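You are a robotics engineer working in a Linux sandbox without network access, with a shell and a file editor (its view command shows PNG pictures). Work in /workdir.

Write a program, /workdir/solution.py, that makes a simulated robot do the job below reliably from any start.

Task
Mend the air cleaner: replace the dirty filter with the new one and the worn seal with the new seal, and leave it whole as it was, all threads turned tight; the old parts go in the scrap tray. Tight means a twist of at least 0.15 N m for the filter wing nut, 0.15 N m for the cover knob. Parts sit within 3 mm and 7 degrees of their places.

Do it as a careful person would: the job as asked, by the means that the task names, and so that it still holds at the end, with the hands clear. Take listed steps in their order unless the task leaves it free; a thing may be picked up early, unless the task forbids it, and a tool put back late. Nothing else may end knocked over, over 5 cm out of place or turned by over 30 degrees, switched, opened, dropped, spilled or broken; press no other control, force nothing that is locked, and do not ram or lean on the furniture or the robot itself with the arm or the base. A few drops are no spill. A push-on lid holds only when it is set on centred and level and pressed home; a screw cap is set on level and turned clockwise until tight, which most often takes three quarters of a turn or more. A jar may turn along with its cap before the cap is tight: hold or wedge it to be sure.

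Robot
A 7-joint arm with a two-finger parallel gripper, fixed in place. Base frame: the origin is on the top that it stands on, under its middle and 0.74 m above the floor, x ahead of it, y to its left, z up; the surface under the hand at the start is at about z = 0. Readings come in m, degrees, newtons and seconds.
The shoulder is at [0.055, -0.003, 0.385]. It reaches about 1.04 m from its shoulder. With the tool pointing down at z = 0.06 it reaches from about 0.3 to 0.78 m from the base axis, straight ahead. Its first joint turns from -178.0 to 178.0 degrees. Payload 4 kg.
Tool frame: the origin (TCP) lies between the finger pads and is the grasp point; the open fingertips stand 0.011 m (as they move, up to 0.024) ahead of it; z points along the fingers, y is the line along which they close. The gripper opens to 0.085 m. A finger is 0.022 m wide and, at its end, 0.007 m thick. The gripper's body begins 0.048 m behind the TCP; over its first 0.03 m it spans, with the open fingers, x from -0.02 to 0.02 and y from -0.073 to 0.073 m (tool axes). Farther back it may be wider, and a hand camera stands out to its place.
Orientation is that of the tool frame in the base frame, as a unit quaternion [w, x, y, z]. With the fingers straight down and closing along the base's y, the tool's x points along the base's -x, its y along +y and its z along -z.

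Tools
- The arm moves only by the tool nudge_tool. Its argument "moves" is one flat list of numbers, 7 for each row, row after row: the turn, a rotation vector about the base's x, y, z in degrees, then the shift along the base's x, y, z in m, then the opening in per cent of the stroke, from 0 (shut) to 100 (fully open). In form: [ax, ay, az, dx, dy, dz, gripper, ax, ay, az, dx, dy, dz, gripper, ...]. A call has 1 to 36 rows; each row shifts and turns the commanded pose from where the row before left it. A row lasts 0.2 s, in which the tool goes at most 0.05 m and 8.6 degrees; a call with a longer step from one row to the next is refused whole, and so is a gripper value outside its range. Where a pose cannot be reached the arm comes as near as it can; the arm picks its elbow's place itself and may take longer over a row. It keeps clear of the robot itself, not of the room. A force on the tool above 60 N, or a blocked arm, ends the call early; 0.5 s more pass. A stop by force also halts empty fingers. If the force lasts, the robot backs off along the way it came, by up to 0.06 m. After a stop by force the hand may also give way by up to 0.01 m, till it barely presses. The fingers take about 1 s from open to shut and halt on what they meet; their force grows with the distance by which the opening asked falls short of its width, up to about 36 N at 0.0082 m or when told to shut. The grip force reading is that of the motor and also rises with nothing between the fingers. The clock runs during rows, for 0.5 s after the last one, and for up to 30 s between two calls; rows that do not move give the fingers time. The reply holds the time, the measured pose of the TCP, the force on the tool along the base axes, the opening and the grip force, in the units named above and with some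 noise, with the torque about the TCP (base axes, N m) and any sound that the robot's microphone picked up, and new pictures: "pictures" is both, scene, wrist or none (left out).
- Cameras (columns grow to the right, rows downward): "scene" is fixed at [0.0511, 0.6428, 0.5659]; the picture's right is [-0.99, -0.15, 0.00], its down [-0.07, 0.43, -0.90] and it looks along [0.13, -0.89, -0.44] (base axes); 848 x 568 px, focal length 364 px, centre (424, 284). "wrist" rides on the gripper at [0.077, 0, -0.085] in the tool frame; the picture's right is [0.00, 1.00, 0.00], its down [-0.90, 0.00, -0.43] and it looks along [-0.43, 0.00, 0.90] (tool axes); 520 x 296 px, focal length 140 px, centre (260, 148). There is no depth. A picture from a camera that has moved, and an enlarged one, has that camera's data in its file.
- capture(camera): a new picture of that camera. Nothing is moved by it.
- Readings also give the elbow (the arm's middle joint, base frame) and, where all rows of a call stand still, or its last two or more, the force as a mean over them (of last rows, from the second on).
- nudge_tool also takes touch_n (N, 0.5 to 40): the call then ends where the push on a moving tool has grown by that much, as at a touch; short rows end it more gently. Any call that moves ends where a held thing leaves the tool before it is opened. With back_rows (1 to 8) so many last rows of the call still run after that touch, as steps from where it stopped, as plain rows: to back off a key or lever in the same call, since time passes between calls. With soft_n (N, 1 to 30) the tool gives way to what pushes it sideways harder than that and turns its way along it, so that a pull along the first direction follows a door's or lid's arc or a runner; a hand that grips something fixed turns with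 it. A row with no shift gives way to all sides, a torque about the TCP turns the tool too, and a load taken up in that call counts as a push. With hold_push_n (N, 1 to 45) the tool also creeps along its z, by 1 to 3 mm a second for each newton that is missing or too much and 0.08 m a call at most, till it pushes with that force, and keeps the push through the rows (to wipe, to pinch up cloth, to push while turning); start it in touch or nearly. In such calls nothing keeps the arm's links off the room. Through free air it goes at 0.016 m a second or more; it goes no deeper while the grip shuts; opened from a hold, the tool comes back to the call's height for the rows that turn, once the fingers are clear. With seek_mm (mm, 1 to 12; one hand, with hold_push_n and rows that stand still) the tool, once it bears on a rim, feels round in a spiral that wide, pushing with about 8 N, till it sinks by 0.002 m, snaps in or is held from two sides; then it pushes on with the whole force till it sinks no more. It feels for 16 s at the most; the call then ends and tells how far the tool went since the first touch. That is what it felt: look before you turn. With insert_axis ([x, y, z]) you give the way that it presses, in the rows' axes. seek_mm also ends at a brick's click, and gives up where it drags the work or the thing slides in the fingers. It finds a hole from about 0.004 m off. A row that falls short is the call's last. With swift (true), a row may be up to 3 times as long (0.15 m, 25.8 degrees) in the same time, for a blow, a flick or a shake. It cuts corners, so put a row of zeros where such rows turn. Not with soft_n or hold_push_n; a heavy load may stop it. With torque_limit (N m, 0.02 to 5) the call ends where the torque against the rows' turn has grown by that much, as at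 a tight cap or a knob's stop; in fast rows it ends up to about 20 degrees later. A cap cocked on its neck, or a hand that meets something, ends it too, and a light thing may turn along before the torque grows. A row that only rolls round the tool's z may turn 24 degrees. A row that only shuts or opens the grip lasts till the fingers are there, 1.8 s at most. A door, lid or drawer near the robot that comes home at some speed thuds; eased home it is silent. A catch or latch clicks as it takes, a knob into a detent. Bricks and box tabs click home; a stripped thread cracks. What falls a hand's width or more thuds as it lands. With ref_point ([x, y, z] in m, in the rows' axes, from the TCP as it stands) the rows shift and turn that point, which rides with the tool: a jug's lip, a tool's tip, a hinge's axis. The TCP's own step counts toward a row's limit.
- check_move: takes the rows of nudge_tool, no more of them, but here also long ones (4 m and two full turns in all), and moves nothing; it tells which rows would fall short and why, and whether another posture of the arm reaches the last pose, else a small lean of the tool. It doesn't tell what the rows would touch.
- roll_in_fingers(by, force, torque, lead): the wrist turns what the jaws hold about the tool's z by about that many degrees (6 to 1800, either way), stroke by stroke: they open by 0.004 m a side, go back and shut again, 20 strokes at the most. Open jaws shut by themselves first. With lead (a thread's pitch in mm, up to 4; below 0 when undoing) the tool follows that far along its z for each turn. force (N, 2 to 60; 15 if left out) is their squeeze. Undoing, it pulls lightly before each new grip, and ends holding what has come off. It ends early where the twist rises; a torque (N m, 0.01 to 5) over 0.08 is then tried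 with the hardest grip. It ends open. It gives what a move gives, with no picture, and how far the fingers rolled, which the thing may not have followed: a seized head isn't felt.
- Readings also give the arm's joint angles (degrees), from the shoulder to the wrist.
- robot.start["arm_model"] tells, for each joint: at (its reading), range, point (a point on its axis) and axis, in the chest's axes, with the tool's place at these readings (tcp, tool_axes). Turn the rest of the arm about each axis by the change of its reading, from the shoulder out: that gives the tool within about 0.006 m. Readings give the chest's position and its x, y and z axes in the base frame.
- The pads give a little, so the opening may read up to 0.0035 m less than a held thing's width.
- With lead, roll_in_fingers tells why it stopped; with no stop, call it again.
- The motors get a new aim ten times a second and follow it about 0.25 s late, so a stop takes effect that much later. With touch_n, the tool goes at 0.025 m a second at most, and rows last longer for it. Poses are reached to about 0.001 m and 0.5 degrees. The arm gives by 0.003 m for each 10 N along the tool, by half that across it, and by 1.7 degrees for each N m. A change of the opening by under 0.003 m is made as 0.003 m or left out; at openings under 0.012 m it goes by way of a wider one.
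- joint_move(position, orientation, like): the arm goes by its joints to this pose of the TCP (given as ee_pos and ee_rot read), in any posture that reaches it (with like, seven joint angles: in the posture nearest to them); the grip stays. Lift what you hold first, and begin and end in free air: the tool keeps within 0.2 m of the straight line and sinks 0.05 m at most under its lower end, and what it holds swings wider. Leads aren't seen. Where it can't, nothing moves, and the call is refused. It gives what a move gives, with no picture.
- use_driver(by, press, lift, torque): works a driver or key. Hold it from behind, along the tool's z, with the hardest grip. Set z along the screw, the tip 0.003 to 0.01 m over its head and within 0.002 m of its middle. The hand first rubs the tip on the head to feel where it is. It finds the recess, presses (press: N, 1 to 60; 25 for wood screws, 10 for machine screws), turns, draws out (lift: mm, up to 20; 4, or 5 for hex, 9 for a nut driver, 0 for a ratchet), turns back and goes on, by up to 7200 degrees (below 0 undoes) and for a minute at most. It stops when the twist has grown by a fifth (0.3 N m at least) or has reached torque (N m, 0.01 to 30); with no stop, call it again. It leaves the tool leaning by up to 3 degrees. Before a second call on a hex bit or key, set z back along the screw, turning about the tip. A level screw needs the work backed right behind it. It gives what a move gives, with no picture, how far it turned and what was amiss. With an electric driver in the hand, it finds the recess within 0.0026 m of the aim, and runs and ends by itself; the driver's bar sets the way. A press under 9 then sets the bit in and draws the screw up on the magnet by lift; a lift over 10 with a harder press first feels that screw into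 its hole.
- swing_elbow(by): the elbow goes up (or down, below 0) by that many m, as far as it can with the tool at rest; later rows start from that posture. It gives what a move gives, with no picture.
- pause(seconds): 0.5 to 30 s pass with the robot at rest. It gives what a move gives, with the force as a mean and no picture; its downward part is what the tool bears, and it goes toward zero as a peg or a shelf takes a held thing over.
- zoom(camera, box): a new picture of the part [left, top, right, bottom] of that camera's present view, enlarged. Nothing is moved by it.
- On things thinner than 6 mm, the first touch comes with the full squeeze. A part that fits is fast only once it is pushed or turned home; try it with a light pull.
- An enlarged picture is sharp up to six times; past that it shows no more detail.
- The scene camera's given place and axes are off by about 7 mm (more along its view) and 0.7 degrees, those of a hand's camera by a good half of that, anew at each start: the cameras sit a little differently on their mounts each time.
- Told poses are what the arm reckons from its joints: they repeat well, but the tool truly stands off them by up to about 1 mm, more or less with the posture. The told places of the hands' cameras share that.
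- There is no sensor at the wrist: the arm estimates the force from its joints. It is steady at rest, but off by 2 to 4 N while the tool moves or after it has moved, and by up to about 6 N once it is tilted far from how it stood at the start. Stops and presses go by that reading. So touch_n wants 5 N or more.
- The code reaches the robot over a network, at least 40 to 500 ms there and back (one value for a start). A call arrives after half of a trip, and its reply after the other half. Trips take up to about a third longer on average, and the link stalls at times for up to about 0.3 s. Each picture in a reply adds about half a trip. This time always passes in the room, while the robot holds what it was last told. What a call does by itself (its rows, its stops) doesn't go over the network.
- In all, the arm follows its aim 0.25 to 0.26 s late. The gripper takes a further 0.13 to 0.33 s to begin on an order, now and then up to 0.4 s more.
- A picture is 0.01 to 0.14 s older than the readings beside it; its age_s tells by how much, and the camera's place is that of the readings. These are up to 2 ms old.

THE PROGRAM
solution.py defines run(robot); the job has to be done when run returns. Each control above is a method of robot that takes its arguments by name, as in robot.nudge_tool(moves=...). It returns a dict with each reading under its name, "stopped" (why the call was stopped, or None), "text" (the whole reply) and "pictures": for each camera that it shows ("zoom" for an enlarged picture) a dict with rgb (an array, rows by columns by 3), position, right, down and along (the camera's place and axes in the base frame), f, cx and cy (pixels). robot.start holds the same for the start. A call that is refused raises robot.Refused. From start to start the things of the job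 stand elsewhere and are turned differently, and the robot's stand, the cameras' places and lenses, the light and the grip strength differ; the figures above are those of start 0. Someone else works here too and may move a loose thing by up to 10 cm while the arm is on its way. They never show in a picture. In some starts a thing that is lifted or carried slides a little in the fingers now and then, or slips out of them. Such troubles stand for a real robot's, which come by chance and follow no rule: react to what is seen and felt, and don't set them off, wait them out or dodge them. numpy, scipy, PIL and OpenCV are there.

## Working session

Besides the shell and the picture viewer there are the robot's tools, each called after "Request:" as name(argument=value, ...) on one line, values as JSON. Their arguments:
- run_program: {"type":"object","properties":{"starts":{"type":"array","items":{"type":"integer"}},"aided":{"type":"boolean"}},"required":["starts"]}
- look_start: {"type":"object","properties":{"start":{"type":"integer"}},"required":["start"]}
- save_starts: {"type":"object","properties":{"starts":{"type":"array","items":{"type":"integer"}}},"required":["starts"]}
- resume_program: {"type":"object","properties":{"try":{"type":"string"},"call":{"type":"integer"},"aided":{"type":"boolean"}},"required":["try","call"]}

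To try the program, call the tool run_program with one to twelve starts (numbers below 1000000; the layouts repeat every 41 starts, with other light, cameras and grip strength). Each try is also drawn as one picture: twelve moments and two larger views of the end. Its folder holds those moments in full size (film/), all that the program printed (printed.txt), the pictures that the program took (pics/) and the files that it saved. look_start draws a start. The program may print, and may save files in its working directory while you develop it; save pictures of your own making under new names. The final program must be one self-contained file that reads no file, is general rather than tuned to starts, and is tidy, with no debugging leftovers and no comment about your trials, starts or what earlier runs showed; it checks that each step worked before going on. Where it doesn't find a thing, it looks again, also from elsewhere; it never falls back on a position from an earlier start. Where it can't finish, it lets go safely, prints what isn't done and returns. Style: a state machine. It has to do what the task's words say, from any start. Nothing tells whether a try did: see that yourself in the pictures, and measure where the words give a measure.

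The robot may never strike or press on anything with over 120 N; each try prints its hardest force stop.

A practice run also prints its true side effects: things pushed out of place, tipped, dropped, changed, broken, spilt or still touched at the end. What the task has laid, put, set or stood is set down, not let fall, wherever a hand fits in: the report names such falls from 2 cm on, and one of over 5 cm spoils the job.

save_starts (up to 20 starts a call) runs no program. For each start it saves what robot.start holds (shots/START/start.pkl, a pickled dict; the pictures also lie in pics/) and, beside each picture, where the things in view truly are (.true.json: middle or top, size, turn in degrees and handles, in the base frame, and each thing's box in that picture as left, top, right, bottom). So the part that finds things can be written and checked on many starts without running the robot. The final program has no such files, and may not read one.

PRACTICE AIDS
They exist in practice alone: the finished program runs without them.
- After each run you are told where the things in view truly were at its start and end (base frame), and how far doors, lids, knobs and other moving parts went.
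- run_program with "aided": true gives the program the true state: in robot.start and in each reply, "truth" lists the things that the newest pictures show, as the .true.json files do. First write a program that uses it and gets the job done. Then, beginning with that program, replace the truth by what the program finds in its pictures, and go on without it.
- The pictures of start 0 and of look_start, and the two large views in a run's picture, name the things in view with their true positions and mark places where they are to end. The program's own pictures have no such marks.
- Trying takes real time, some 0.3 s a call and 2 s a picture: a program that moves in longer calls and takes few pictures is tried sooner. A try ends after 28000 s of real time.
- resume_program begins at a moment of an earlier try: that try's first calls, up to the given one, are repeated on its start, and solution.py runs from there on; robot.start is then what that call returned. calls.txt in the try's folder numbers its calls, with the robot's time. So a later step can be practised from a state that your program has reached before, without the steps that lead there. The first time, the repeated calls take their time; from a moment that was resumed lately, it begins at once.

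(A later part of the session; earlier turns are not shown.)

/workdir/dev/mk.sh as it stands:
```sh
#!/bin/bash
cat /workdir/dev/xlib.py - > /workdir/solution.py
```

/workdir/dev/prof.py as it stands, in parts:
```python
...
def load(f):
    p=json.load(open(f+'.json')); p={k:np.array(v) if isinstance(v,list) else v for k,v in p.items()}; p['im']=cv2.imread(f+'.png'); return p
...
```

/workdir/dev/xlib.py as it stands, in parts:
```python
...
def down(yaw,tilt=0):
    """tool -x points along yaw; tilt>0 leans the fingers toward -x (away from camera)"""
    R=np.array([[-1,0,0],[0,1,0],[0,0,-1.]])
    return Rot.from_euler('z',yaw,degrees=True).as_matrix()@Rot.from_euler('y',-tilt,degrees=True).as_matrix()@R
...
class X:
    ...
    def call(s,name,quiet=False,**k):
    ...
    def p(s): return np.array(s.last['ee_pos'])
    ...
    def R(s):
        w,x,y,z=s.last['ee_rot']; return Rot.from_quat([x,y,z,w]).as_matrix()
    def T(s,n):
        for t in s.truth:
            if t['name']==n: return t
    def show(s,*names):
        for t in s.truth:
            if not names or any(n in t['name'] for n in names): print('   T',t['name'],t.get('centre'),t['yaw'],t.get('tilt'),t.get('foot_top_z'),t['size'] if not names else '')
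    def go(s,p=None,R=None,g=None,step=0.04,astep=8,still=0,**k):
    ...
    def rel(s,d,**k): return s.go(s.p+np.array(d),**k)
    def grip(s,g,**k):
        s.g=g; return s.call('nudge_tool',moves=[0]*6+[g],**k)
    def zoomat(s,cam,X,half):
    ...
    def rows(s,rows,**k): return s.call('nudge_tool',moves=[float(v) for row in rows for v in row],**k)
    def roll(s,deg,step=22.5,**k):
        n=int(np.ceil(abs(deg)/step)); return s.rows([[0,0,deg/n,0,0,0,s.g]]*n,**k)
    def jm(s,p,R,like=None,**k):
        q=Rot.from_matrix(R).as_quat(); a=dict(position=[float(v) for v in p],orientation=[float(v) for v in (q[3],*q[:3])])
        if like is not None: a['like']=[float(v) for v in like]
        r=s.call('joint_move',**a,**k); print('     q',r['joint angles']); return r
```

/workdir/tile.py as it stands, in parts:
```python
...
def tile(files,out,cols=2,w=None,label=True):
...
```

View /workdir/view/a.jpg

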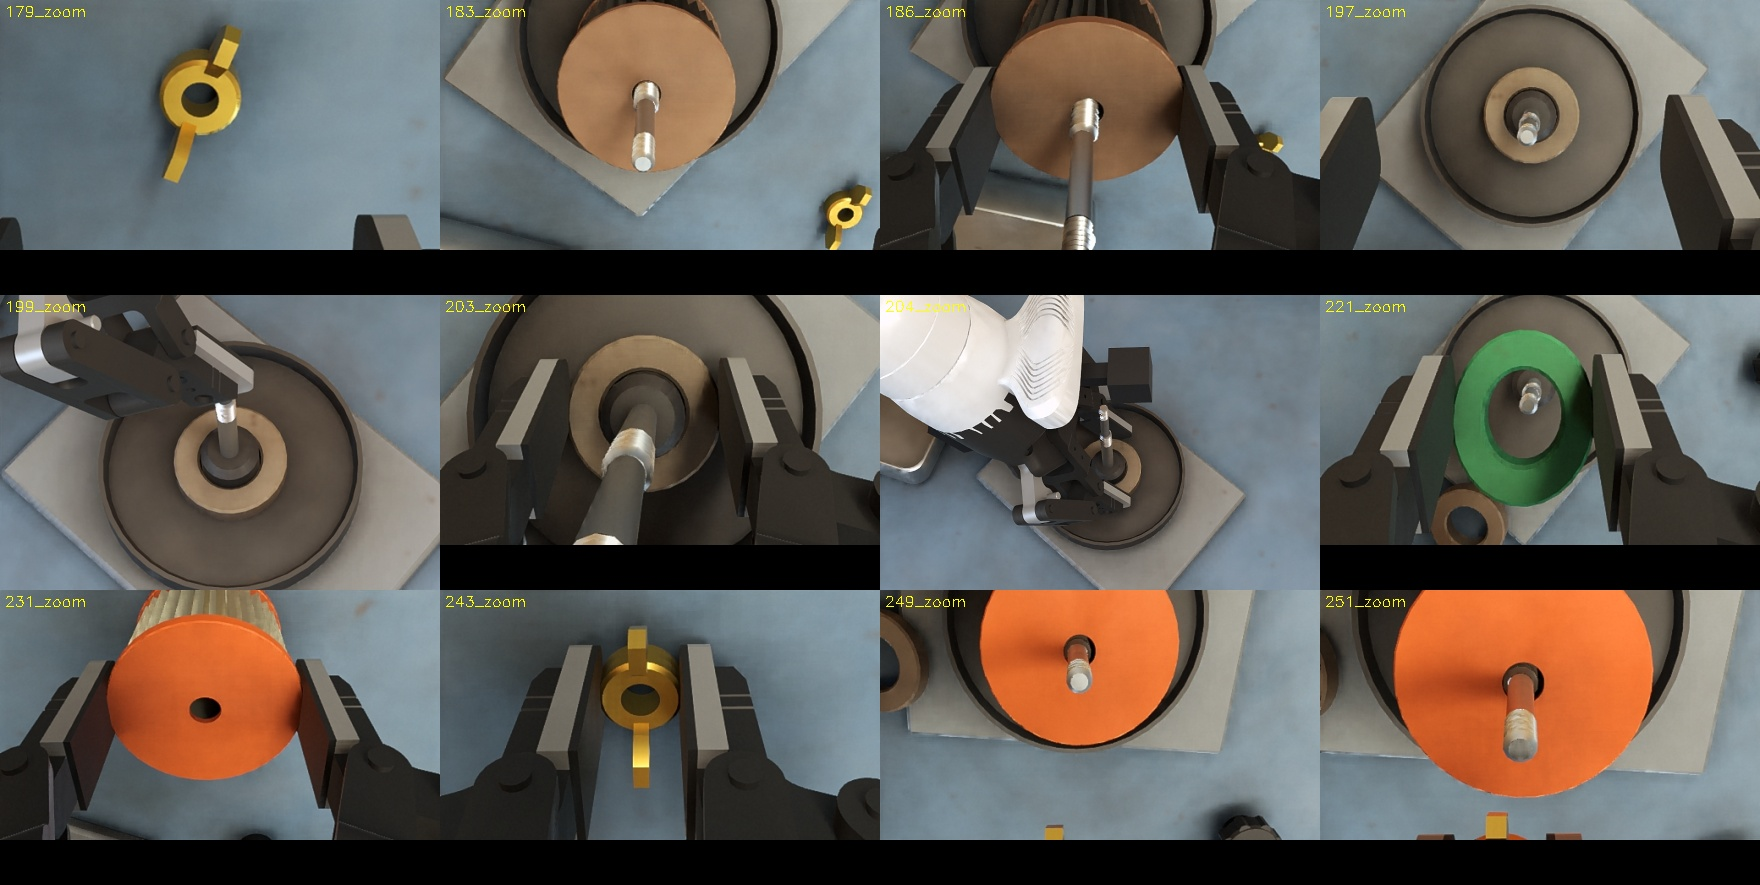

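```bash
cd /workdir; grep -n " 53[0-9]\.\| 54[01]\." runs/013_start2/calls.txt | tr '\n' ';'; dev/mk.sh <<'E'
def run(robot):
    x=X(robot); x.g=0
    c=np.array([0.501,-0.225,0]); Y=153
    def to(p,R,**k):
        x.go(p,R,quiet=True,**k); return x.go(p,R,step=0.01,still=1)
    for f in (10,15,20,30,40):
        r=x.rel([0,0,-0.02],step=0.001,touch_n=f,pictures='wrist'); x.show('new seal')
        if x.T('new seal')['centre'][2]<0.036: break
    x.zoomat('wrist',c+[0,0,0.04],0.04)
    x.grip(72); x.rel([0,0,0.16],step=0.02,pictures='wrist'); x.show('new seal','base')
    print('--new filter')
    f=np.array([0.561,-0.43,0]); R=down(140)
    x.g=100; x.jm(f+[0,0,0.25],R,like=[-40,50,0,70,0,55,0])
    to(f+[0,0,0.2],R); x.go(f+[0,0,0.056],step=0.02,still=1); x.grip(0)
    x.rel([0,0,0.15],pictures='wrist'); t=x.T('new filter'); d=np.array(t['centre'])-x.p
    to(c+[0,0,0.175]-d,R)
    x.go(c+[0,0,0.058]-d,step=0.004,touch_n=12,pictures='wrist'); x.show('new filter','base')
    x.grip(100); x.rel([0,0,0.1],step=0.02,pictures='wrist'); x.show('new filter','base')
    print('--nut')
    x.go([0.37,-0.27,0.2],down(Y),g=58,pictures='wrist',quiet=True); t=x.T('filter wing nut'); n=np.array(t['centre']); n[2]=0
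    yw=(t['yaw']-Y+90)%180-90+Y
    to(n+[0,0,0.06],down(yw)); x.go(n+[0,0,0.0255],step=0.01,still=1); x.grip(0)
    x.rel([0,0,0.15],quiet=True); x.go(c+[0,0,0.175],down(243),pictures='wrist');t=x.T('filter wing nut'); d=np.array(t['centre'])-x.p; print(d)
    to(c+[0,0,0.155]-d,down(243)); x.zoomat('wrist',c+[0,0,0.14],0.03)
    x.go(c+[0,0,0.095]-d,step=0.003,touch_n=5,pictures='wrist'); x.show('wing','base'); x.zoomat('wrist',c+[0,0,0.1],0.03)
    z=x.p[2]
    for i in range(18):
        x.rel([0,0,-0.001],quiet=True)
        r=x.roll(-180,step=15,torque_limit=0.25,pictures='wrist'); x.show('wing','base')
        if r['stopped']: break
        z-=0.000625
        x.grip(58,quiet=True); x.roll(180,quiet=True); x.go(c+[0,0,z],down(243),quiet=True); x.grip(0,quiet=True)
    x.rows([[0]*7]*4)
    for i in range(4):
        x.roll(-8,step=2,pictures='wrist'); x.rows([[0]*7]*3); x.show('wing','base')
    x.grip(58); x.rows([[0]*6+[58]]*3)
E
```

```text
195:195 530.5 s nudge_tool;196:196 530.6 s zoom;197:197 534.8 s nudge_tool;198:198 537.7 s nudge_tool;199:199 538.9 s nudge_tool;200:200 541.1 s nudge_tool;
```

Request:
resume_program(try="013_start2", call=198, aided=true)

```text
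start 2: the program ran to its end; ended at 625 s after 47 calls; force stops 0; side effects: ac cover on the floor; ac seal old was dropped, not set down; picture: runs/014_start2/film.png
truly, at the start (base frame, m): air cleaner base middle [0.502, -0.225, 0.069], turned -67.0 degrees; new seal middle [0.677, -0.317, 0.005], turned -108.0 degrees; new filter middle [0.561, -0.43, 0.024], turned -93.0 degrees; air cleaner cover middle [0.502, -0.225, 0.079], turned -67.0 degrees; cover knob middle [0.502, -0.225, 0.139], turned -67.0 degrees; scrap tray top [0.361, -0.05, 0.004], turned -45.0 degrees
truly, at the end (base frame, m): air cleaner base middle [0.501, -0.225, 0.069], turned -67.0 degrees; new filter middle [0.501, -0.224, 0.064], turned -93.0 degrees; filter wing nut middle [0.501, -0.225, 0.102], turned -98.0 degrees; cover knob middle [0.441, -0.359, 0.012], turned 95.0 degrees; dirty filter middle [0.333, -0.022, 0.028], turned -86.0 degrees; worn seal middle [0.444, -0.152, 0.011], turned 134.0 degrees; scrap tray top [0.361, -0.05, 0.004], turned -45.0 degrees; scrap tray middle [0.361, -0.05, 0.015], turned -45.0 degrees; air cleaner leaflet middle [0.773, -0.054, 0.133], turned -33.0 degrees
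501, -0.225, 0.104] -117.0 0 [0.095, 0.112] 
nudge {'torque_limit': 0.25} t600.1 p[0.5012, -0.225, 0.1194] yaw63.2 z[0.004 0.005] F[2.0, 0.0, 3.2] T-0.01 w0.0187 ff24 j3,7 37 -55 
   T air cleaner base [0.501, -0.225, 0.069] -67.0 0 [0.0, 0.137] 
   T filter wing nut [0.501, -0.225, 0.103] 63.0 0 [0.094, 0.111] 
nudge {'torque_limit': 0.25} t610.9 p[0.5009, -0.2251, 0.1186] yaw112.8 z[0.007 0.   ] F[2.0, -0.5, 3.1] T0.05 w0.0187 ff25 j3,7 14 -25 {'stopped': 'stopped in row 10: the torque grew by the amount asked; the '}
   T air cleaner base [0.501, -0.225, 0.069] -67.0 0 [0.0, 0.137] 
   T filter wing nut [0.501, -0.225, 0.102] -66.0 0 [0.094, 0.111] 
nudge  t612.4 p[0.5009, -0.2251, 0.1186] yaw112.8 z[0.007 0.   ] F[2.18, -0.77, 2.97] T0.03 w0.0187 ff24 j3,7 14 -25 
nudge  t613.7 p[0.5009, -0.2251, 0.1186] yaw104.8 z[ 0.007 -0.   ] F[-0.8, -1.1, 2.0] T0.01 w0.0187 ff25 j3,7 16 -31 
nudge  t614.9 p[0.5009, -0.2251, 0.1186] yaw104.8 z[ 0.007 -0.   ] F[-0.67, -1.07, 1.76] T-0.01 w0.0187 ff25 j3,7 16 -31 
   T air cleaner base [0.501, -0.225, 0.069] -67.0 0 [0.0, 0.137] 
   T filter wing nut [0.501, -0.225, 0.102] -74.0 0 [0.094, 0.111] 
nudge  t616.3 p[0.5009, -0.2251, 0.1186] yaw97.0 z[ 0.007 -0.001] F[0.3, 2.2, 2.2] T-0.04 w0.0187 ff25 j3,7 18 -37 
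nudge  t617.5 p[0.5009, -0.2251, 0.1186] yaw97.0 z[ 0.007 -0.001] F[0.53, 2.2, 2.07] T-0.05 w0.0187 ff25 j3,7 18 -37 
   T air cleaner base [0.501, -0.225, 0.069] -67.0 0 [0.0, 0.137] 
   T filter wing nut [0.501, -0.225, 0.102] -82.0 0 [0.094, 0.111] 
nudge  t618.9 p[0.501, -0.2249, 0.1187] yaw89.0 z[ 0.006 -0.003] F[0.3, 0.5, 3.1] T-0.06 w0.0187 ff24 j3,7 20 -43 
nudge  t620.1 p[0.501, -0.2249, 0.1187] yaw89.2 z[ 0.004 -0.001] F[0.32, 0.59, 3.08] T-0.07 w0.0187 ff24 j3,7 20 -43 
   T air cleaner base [0.501, -0.225, 0.069] -67.0 0 [0.0, 0.137] 
   T filter wing nut [0.501, -0.225, 0.102] -90.0 0 [0.094, 0.111] 
nudge  t621.4 p[0.501, -0.2249, 0.1187] yaw81.1 z[ 0.005 -0.003] F[-1.4, -1.1, 2.6] T-0.16 w0.0187 ff25 j3,7 22 -49 
nudge  t622.6 p[0.501, -0.2249, 0.1187] yaw81.1 z[ 0.005 -0.003] F[-1.34, -1.2, 2.59] T-0.17 w0.0187 ff25 j3,7 22 -49 
   T air cleaner base [0.501, -0.225, 0.069] -67.0 0 [0.0, 0.137] 
   T filter wing nut [0.501, -0.225, 0.102] -98.0 0 [0.094, 0.111] 
nudge  t624.0 p[0.501, -0.2249, 0.1187] yaw81.1 z[ 0.005 -0.003] F[-1.39, -1.33, 2.53] T-0.17 w0.0500 ff0 j3,7 22 -49 
nudge  t625.2 p[0.501, -0.2249, 0.1187] yaw81.1 z[ 0.005 -0.003] F[-1.41, -1.38, 2.55] T-0.17 w0.0500 ff0 j3,7 22 -49
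```

```bash
cd /workdir; d=$(ls -d runs/* | tail -1); echo $d; head -44 $d/printed.txt | cut -c1-200; tail -1 $d/calls.txt
```

```text
runs/014_start2
nudge {'touch_n': 10} t538.5 p[0.4982, -0.2237, 0.0693] yaw153.4 z[ 0.453 -0.224] F[0.0, -0.1, 3.8] T-0.13 w0.0446 ff25 j3,7 -81 96 {'stopped': 'stopped in row 9: the force on the tool changed by as m
   T new seal [0.5, -0.225, 0.047] -105.0 0 [0.042, 0.052] 
nudge {'touch_n': 15} t543.4 p[0.4984, -0.2242, 0.057] yaw153.4 z[ 0.453 -0.224] F[2.3, -2.2, 2.6] T-0.08 w0.0446 ff25 j3,7 -79 96 {'stopped': 'stopped in row 21: the force on the tool changed by as m
   T new seal [0.5, -0.225, 0.035] -105.0 0 [0.03, 0.04] 
nudge  t544.9 p[0.4975, -0.2236, 0.057] yaw153.4 z[ 0.453 -0.224] F[1.42, -0.94, 2.85] T-0.12 w0.0619 ff0 j3,7 -79 96 
nudge  t547.1 p[0.4975, -0.2234, 0.2172] yaw153.4 z[ 0.448 -0.221] F[-1.2, 0.2, 1.2] T-0.33 w0.0619 ff0 j3,7 -98 101 
   T air cleaner base [0.501, -0.225, 0.069] -67.0 0 [0.0, 0.137] 
   T new seal [0.5, -0.225, 0.035] -105.0 0 [0.03, 0.04] 
--new filter
joint  t556.1 p[0.5609, -0.4299, 0.2497] yaw140.2 z[ 0.003 -0.003] F[-0.2, 0.0, 2.3] T-0.2 w0.0616 ff0 j3,7 17 7 
     q [-34.9, 56.5, 17.6, 45.1, -14.9, 79.7, 7.6]
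nudge  t558.6 p[0.5613, -0.4302, 0.2008] yaw140.2 z[ 0.005 -0.004] F[1.6, 0.3, 1.9] T-0.02 w0.0853 ff0 j3,7 17 8 
nudge  t560.9 p[0.561, -0.4299, 0.0551] yaw140.2 z[ 0.003 -0.003] F[-1.0, 0.9, 2.6] T-0.06 w0.0853 ff0 j3,7 15 9 
nudge  t563.1 p[0.5611, -0.4299, 0.0555] yaw140.2 z[ 0.003 -0.003] F[-1.2, 0.59, 2.41] T-0.04 w0.0572 ff25 j3,7 15 9 
nudge  t564.4 p[0.561, -0.4295, 0.2059] yaw140.2 z[ 0.001 -0.003] F[-0.9, -1.3, 0.8] T-0.12 w0.0572 ff25 j3,7 16 7 
nudge  t567.2 p[0.5009, -0.2247, 0.2071] yaw140.0 z[0.001 0.002] F[-0.2, -0.1, 1.8] T-0.1 w0.0572 ff24 j3,7 17 -1 
nudge {'touch_n': 12} t574.2 p[0.5015, -0.2245, 0.0953] yaw140.0 z[-0.001  0.003] F[-1.7, -0.4, 4.3] T-0.2 w0.0572 ff25 j3,7 13 1 {'stopped': 'stopped in row 30: the force on the tool changed by as mu
   T air cleaner base [0.501, -0.225, 0.069] -67.0 0 [0.0, 0.137] 
   T new filter [0.501, -0.224, 0.064] -93.0 0 [0.04, 0.088] 
nudge  t575.6 p[0.5015, -0.2244, 0.0952] yaw140.0 z[-0.001  0.003] F[-1.11, -0.59, 3.45] T-0.19 w0.0853 ff0 j3,7 13 1 
nudge  t577.3 p[0.5013, -0.2247, 0.1955] yaw140.0 z[0.001 0.002] F[-0.6, -0.9, 1.6] T-0.1 w0.0853 ff0 j3,7 16 -1 
   T air cleaner base [0.501, -0.225, 0.069] -67.0 0 [0.0, 0.137] 
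   T new filter [0.501, -0.224, 0.064] -93.0 0 [0.04, 0.088] 
--nut
nudge  t581.4 p[0.3707, -0.2698, 0.0609] yaw130.1 z[-0.002  0.001] F[-0.7, -1.3, 2.5] T-0.07 w0.0493 ff0 j3,7 10 12 
nudge  t582.9 p[0.369, -0.271, 0.025] yaw130.1 z[ 0.004 -0.002] F[0.3, 1.4, 3.5] T-0.23 w0.0493 ff0 j3,7 7 14 
nudge  t584.5 p[0.369, -0.2709, 0.0251] yaw130.1 z[ 0.004 -0.002] F[0.23, 1.32, 3.45] T-0.23 w0.0187 ff25 j3,7 7 14 
nudge  t589.6 p[0.5013, -0.2257, 0.174] yaw-117.1 z[-0.002 -0.004] F[-0.6, 0.5, 3.0] T-0.17 w0.0187 ff25 j3,7 -11 81 
[-0.0003 -0.0003 -0.017 ]
nudge  t591.4 p[0.5012, -0.2253, 0.1722] yaw-116.7 z[-0.002 -0.004] F[-0.2, 0.3, 2.8] T-0.2 w0.0187 ff25 j3,7 -11 81 
nudge {'touch_n': 5} t596.1 p[0.501, -0.2251, 0.1202] yaw-116.7 z[-0.002 -0.004] F[1.4, 0.3, 5.4] T0.04 w0.0187 ff25 j3,7 -10 80 {'stopped': 'stopped in row 20: the force on the tool changed by as muc
   T air cleaner base [0.501, -0.225, 0.069] -67.0 0 [0.0, 0.137] 
   T filter wing nut [0.501, -0.225, 0.104] -117.0 0 [0.095, 0.112] 
nudge {'torque_limit': 0.25} t600.1 p[0.5012, -0.225, 0.1194] yaw63.2 z[0.004 0.005] F[2.0, 0.0, 3.2] T-0.01 w0.0187 ff24 j3,7 37 -55 
   T air cleaner base [0.501, -0.225, 0.069] -67.0 0 [0.0, 0.137] 
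   T filter wing nut [0.501, -0.225, 0.103] 63.0 0 [0.094, 0.111] 
nudge {'torque_limit': 0.25} t610.9 p[0.5009, -0.2251, 0.1186] yaw112.8 z[0.007 0.   ] F[2.0, -0.5, 3.1] T0.05 w0.0187 ff25 j3,7 14 -25 {'stopped': 'stopped in row 10: the torque grew by the amount as
   T air cleaner base [0.501, -0.225, 0.069] -67.0 0 [0.0, 0.137] 
   T filter wing nut [0.501, -0.225, 0.102] -66.0 0 [0.094, 0.111] 
nudge  t612.4 p[0.5009, -0.2251, 0.1186] yaw112.8 z[0.007 0.   ] F[2.18, -0.77, 2.97] T0.03 w0.0187 ff24 j3,7 14 -25 
nudge  t613.7 p[0.5009, -0.2251, 0.1186] yaw104.8 z[ 0.007 -0.   ] F[-0.8, -1.1, 2.0] T0.01 w0.0187 ff25 j3,7 16 -31 
nudge  t614.9 p[0.5009, -0.2251, 0.1186] yaw104.8 z[ 0.007 -0.   ] F[-0.67, -1.07, 1.76] T-0.01 w0.0187 ff25 j3,7 16 -31 
   T air cleaner base [0.501, -0.225, 0.069] -67.0 0 [0.0, 0.137] 
   T filter wing nut [0.501, -0.225, 0.102] -74.0 0 [0.094, 0.111] 
245 625.2 s nudge_tool
```

```bash
cd /workdir; dev/mk.sh <<'E'
def run(robot):
    x=X(robot); x.g=58
    c=np.array([0.501,-0.225,0]); Y=153
    z=0.1187
    x.roll(180,quiet=True); y0=261
    x.go(c+[0,0,z],down(y0),quiet=True)
    done=0
    for i in range(8):
        x.grip(0,quiet=True); x.rel([0,0,-0.0008],quiet=True)
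        r=x.roll(63-y0,step=15,torque_limit=0.5); y0=243
        z-=0.000625
        x.grip(58,quiet=True); x.roll(180,quiet=True); x.go(c+[0,0,z],down(243),quiet=True)
    x.call('capture',camera='wrist'); x.show('wing','base')
    for k in range(4):
        x.grip(0,quiet=True)
        for i in range(18):
            x.rows([[0,0,-2.5,0,0,0,0]]*4+[[0]*7]*2,quiet=True,pictures='wrist')
            t=x.T('filter wing nut'); R=x.R; r=x.last
            print('hand %.1f nut %s z %s base %s T %.2f w %.4f'%(np.degrees(np.arctan2(-R[0,1],R[1,1])),t['yaw'],t['centre'][2],x.T('air cleaner base')['yaw'],r['torque'][2],r['width']),r['stopped'] or '',[l for l in r['text'].split('\n') if 'sound' in l or 'hear' in l] or '')
            if abs(x.T('air cleaner base')['yaw']+67)>25: return
        x.grip(58); x.roll(180,quiet=True); x.go(c+[0,0,0.1135],down(243),quiet=True)
E
```

```text
(no output)
```

Request:
resume_program(try="014_start2", call=245, aided=true)

```text
start 2: the program ran to its end; ended at 821 s after 108 calls; force stops 0; side effects: ac cover on the floor; ac wing is still touched; ac seal old was dropped, not set down; picture: runs/015_start2/film.png
truly, at the start (base frame, m): air cleaner base middle [0.502, -0.225, 0.069], turned -67.0 degrees; new seal middle [0.677, -0.317, 0.005], turned -108.0 degrees; new filter middle [0.561, -0.43, 0.024], turned -93.0 degrees; air cleaner cover middle [0.502, -0.225, 0.079], turned -67.0 degrees; cover knob middle [0.502, -0.225, 0.139], turned -67.0 degrees; scrap tray top [0.361, -0.05, 0.004], turned -45.0 degrees
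truly, at the end (base frame, m): air cleaner base middle [0.501, -0.225, 0.069], turned -99.0 degrees; new filter middle [0.501, -0.224, 0.064], turned -122.0 degrees; filter wing nut middle [0.501, -0.225, 0.096], turned 160.0 degrees; cover knob middle [0.441, -0.359, 0.012], turned 95.0 degrees; dirty filter middle [0.333, -0.022, 0.028], turned -86.0 degrees; worn seal middle [0.474, -0.129, 0.01], turned 136.0 degrees; scrap tray top [0.361, -0.05, 0.004], turned -45.0 degrees; scrap tray middle [0.361, -0.05, 0.015], turned -45.0 degrees; air cleaner leaflet middle [0.773, -0.054, 0.133], turned -33.0 degrees
 base -67.0 T -0.26 w 0.0173  
hand 132.9 nut 156.0 z 0.097 base -67.0 T -0.15 w 0.0173  
hand 122.8 nut 145.0 z 0.097 base -67.0 T -0.01 w 0.0173  
hand 112.8 nut 135.0 z 0.097 base -67.0 T -0.13 w 0.0173  
hand 102.9 nut 126.0 z 0.097 base -67.0 T 0.00 w 0.0173  
hand 92.6 nut 115.0 z 0.097 base -67.0 T -0.05 w 0.0173  
hand 82.7 nut 105.0 z 0.097 base -67.0 T -0.05 w 0.0173  
hand 72.8 nut 95.0 z 0.097 base -67.0 T -0.07 w 0.0173  
hand 62.9 nut 86.0 z 0.097 base -67.0 T -0.15 w 0.0173  
nudge  t751.0 p[0.5005, -0.2246, 0.114] yaw62.9 z[0.002 0.001] F[1.7, -2.39, 1.41] T-0.11 w0.0497 ff0 j3,7 2 -86 
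hand -126.7 nut 76.0 z 0.097 base -67.0 T -0.27 w 0.0173  
hand -136.7 nut 66.0 z 0.097 base -67.0 T -0.25 w 0.0173  
hand -146.8 nut 56.0 z 0.097 base -67.0 T -0.18 w 0.0173  
hand -156.8 nut 46.0 z 0.097 base -68.0 T -0.10 w 0.0173  
hand -166.7 nut 36.0 z 0.097 base -68.0 T -0.23 w 0.0173  
hand -176.8 nut 26.0 z 0.097 base -68.0 T -0.20 w 0.0173  
hand 173.2 nut 16.0 z 0.097 base -68.0 T -0.18 w 0.0173  
hand 163.3 nut 6.0 z 0.096 base -68.0 T -0.11 w 0.0173  
hand 153.2 nut -4.0 z 0.096 base -68.0 T -0.10 w 0.0173  
hand 143.2 nut -14.0 z 0.096 base -68.0 T -0.07 w 0.0173  
hand 133.2 nut -24.0 z 0.096 base -68.0 T -0.10 w 0.0173  
hand 123.3 nut -34.0 z 0.096 base -68.0 T -0.05 w 0.0173  
hand 113.0 nut -44.0 z 0.096 base -68.0 T -0.02 w 0.0173  
hand 103.2 nut -54.0 z 0.096 base -68.0 T -0.18 w 0.0173  
hand 93.3 nut -64.0 z 0.096 base -68.0 T -0.24 w 0.0173  
hand 83.1 nut -74.0 z 0.096 base -68.0 T -0.14 w 0.0173  
hand 73.2 nut -84.0 z 0.096 base -68.0 T -0.26 w 0.0173  
hand 62.9 nut -95.0 z 0.096 base -68.0 T -0.14 w 0.0173  
nudge  t792.5 p[0.5007, -0.2248, 0.1118] yaw62.9 z[-0.003 -0.007] F[-0.27, -0.02, 2.25] T-0.14 w0.0497 ff0 j3,7 -15 -106 
hand -127.1 nut -104.0 z 0.096 base -68.0 T -0.16 w 0.0173  
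hand -137.2 nut -114.0 z 0.096 base -68.0 T -0.06 w 0.0173  
hand -146.9 nut -124.0 z 0.096 base -68.0 T 0.02 w 0.0176  
hand -156.8 nut -130.0 z 0.096 base -68.0 T 0.09 w 0.0176  
hand -166.4 nut -134.0 z 0.096 base -68.0 T 0.05 w 0.0184  
hand -176.3 nut -143.0 z 0.096 base -68.0 T 0.31 w 0.0184  
hand 174.0 nut -151.0 z 0.096 base -68.0 T 0.34 w 0.0187  
hand 164.3 nut -160.0 z 0.096 base -68.0 T 0.70 w 0.0191  
hand 154.3 nut -169.0 z 0.096 base -71.0 T 0.70 w 0.0194  
hand 144.3 nut -178.0 z 0.096 base -79.0 T 0.64 w 0.0202  
hand 133.8 nut 170.0 z 0.096 base -90.0 T 0.32 w 0.0191  
hand 123.9 nut 160.0 z 0.096 base -99.0 T 0.40 w 0.0194
```

```bash
cd /workdir; d=$(ls -d runs/* | tail -1); echo $d; head -14 $d/printed.txt | cut -c1-200; tail -1 $d/calls.txt
```

```text
runs/015_start2
nudge {'torque_limit': 0.5} t635.6 p[0.5007, -0.2249, 0.1175] yaw63.2 z[ 0.002 -0.003] F[-0.2, -0.8, 3.6] T-0.02 w0.0180 ff25 j3,7 14 -75 
nudge {'torque_limit': 0.5} t645.8 p[0.5006, -0.2247, 0.1167] yaw62.5 z[ 0.003 -0.005] F[0.0, 0.7, 3.9] T-0.33 w0.0176 ff24 j3,7 12 -78 
nudge {'torque_limit': 0.5} t656.3 p[0.5009, -0.2246, 0.117] yaw62.7 z[ 0.001 -0.002] F[-0.9, -0.6, 2.9] T-0.07 w0.0173 ff24 j3,7 13 -77 
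nudge {'torque_limit': 0.5} t666.9 p[0.5008, -0.2248, 0.116] yaw62.7 z[ 0.003 -0.001] F[1.6, -1.2, 0.8] T-0.21 w0.0173 ff24 j3,7 13 -77 
nudge {'torque_limit': 0.5} t677.3 p[0.5006, -0.2251, 0.1142] yaw62.8 z[ 0.003 -0.001] F[0.7, -1.1, 2.8] T-0.2 w0.0173 ff24 j3,7 13 -76 
nudge {'torque_limit': 0.5} t687.5 p[0.5007, -0.2251, 0.1153] yaw62.4 z[ 0.    -0.004] F[-1.0, -4.0, 2.0] T-0.15 w0.0173 ff25 j3,7 15 -75 
nudge {'torque_limit': 0.5} t697.7 p[0.5005, -0.225, 0.1143] yaw62.4 z[ 0.005 -0.004] F[-1.1, -2.8, 2.4] T-0.14 w0.0173 ff25 j3,7 14 -75 
nudge {'torque_limit': 0.5} t708.1 p[0.5007, -0.2247, 0.113] yaw62.7 z[ 0.003 -0.005] F[-1.1, -2.1, 3.0] T-0.09 w0.0173 ff25 j3,7 17 -72 
   T air cleaner base [0.501, -0.225, 0.069] -67.0 0 [0.0, 0.137] 
   T filter wing nut [0.501, -0.225, 0.097] -95.0 0 [0.089, 0.106] 
hand -127.2 nut -105.0 z 0.097 base -67.0 T -0.10 w 0.0173  
hand -137.2 nut -115.0 z 0.097 base -67.0 T -0.06 w 0.0173  
hand -147.1 nut -125.0 z 0.097 base -67.0 T -0.12 w 0.0173  
hand -157.0 nut -134.0 z 0.097 base -67.0 T -0.17 w 0.0173  
353 820.4 s nudge_tool
```

```bash
cd /workdir; cat > dev/top.py <<'E'
import pickle,cv2,numpy as np,sys
sys.path.insert(0,'.'); from tile import tile
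def proj(p,X):
    d=np.array(X)-p['position']; z=np.maximum(d@p['along'],1e-3)
    return np.stack([p['cx']+p['f']*(d@p['right'])/z,p['cy']+p['f']*(d@p['down'])/z],-1)
def top(p,z,lo,hi,s,grid):
    n=int((hi-lo)*s); xx,yy=np.meshgrid(lo+np.arange(n)/s,hi-np.arange(n)/s)
    u=proj(p,np.stack([xx,yy,0*xx+z],-1)).astype(np.float32)
    im=cv2.remap(p['rgb'][...,::-1].copy(),u[...,0]-.5,u[...,1]-.5,cv2.INTER_LINEAR)
    im=(255*(im/255.)**0.7).astype(np.uint8)
    for g in np.arange(np.ceil(lo/grid)*grid,hi,grid):
        c=(0,0,255) if abs(g)<1e-6 else (0,200,0)
        cv2.line(im,(int((g-lo)*s),0),(int((g-lo)*s),n),c,1); cv2.line(im,(0,int((hi-g)*s)),(n,int((hi-g)*s)),c,1)
    return im
if __name__=='__main__':
    ims=[]
    for i in (1,3,30,36):
        p=pickle.load(open(f'shots/{i}/start.pkl','rb'))['pictures']['scene']
        ims.append(top(p,0,-1.1,1.1,200,0.2))
    for i in (0,12,30,1):
        p=pickle.load(open(f'shots/{i}/start.pkl','rb'))['pictures']['scene']
        ims.append(top(p,0.10,-0.275,0.275,800,0.05))
    tile(ims,'view/a.jpg',4)
E
python3 dev/top.py
```

```text
(no output)
```

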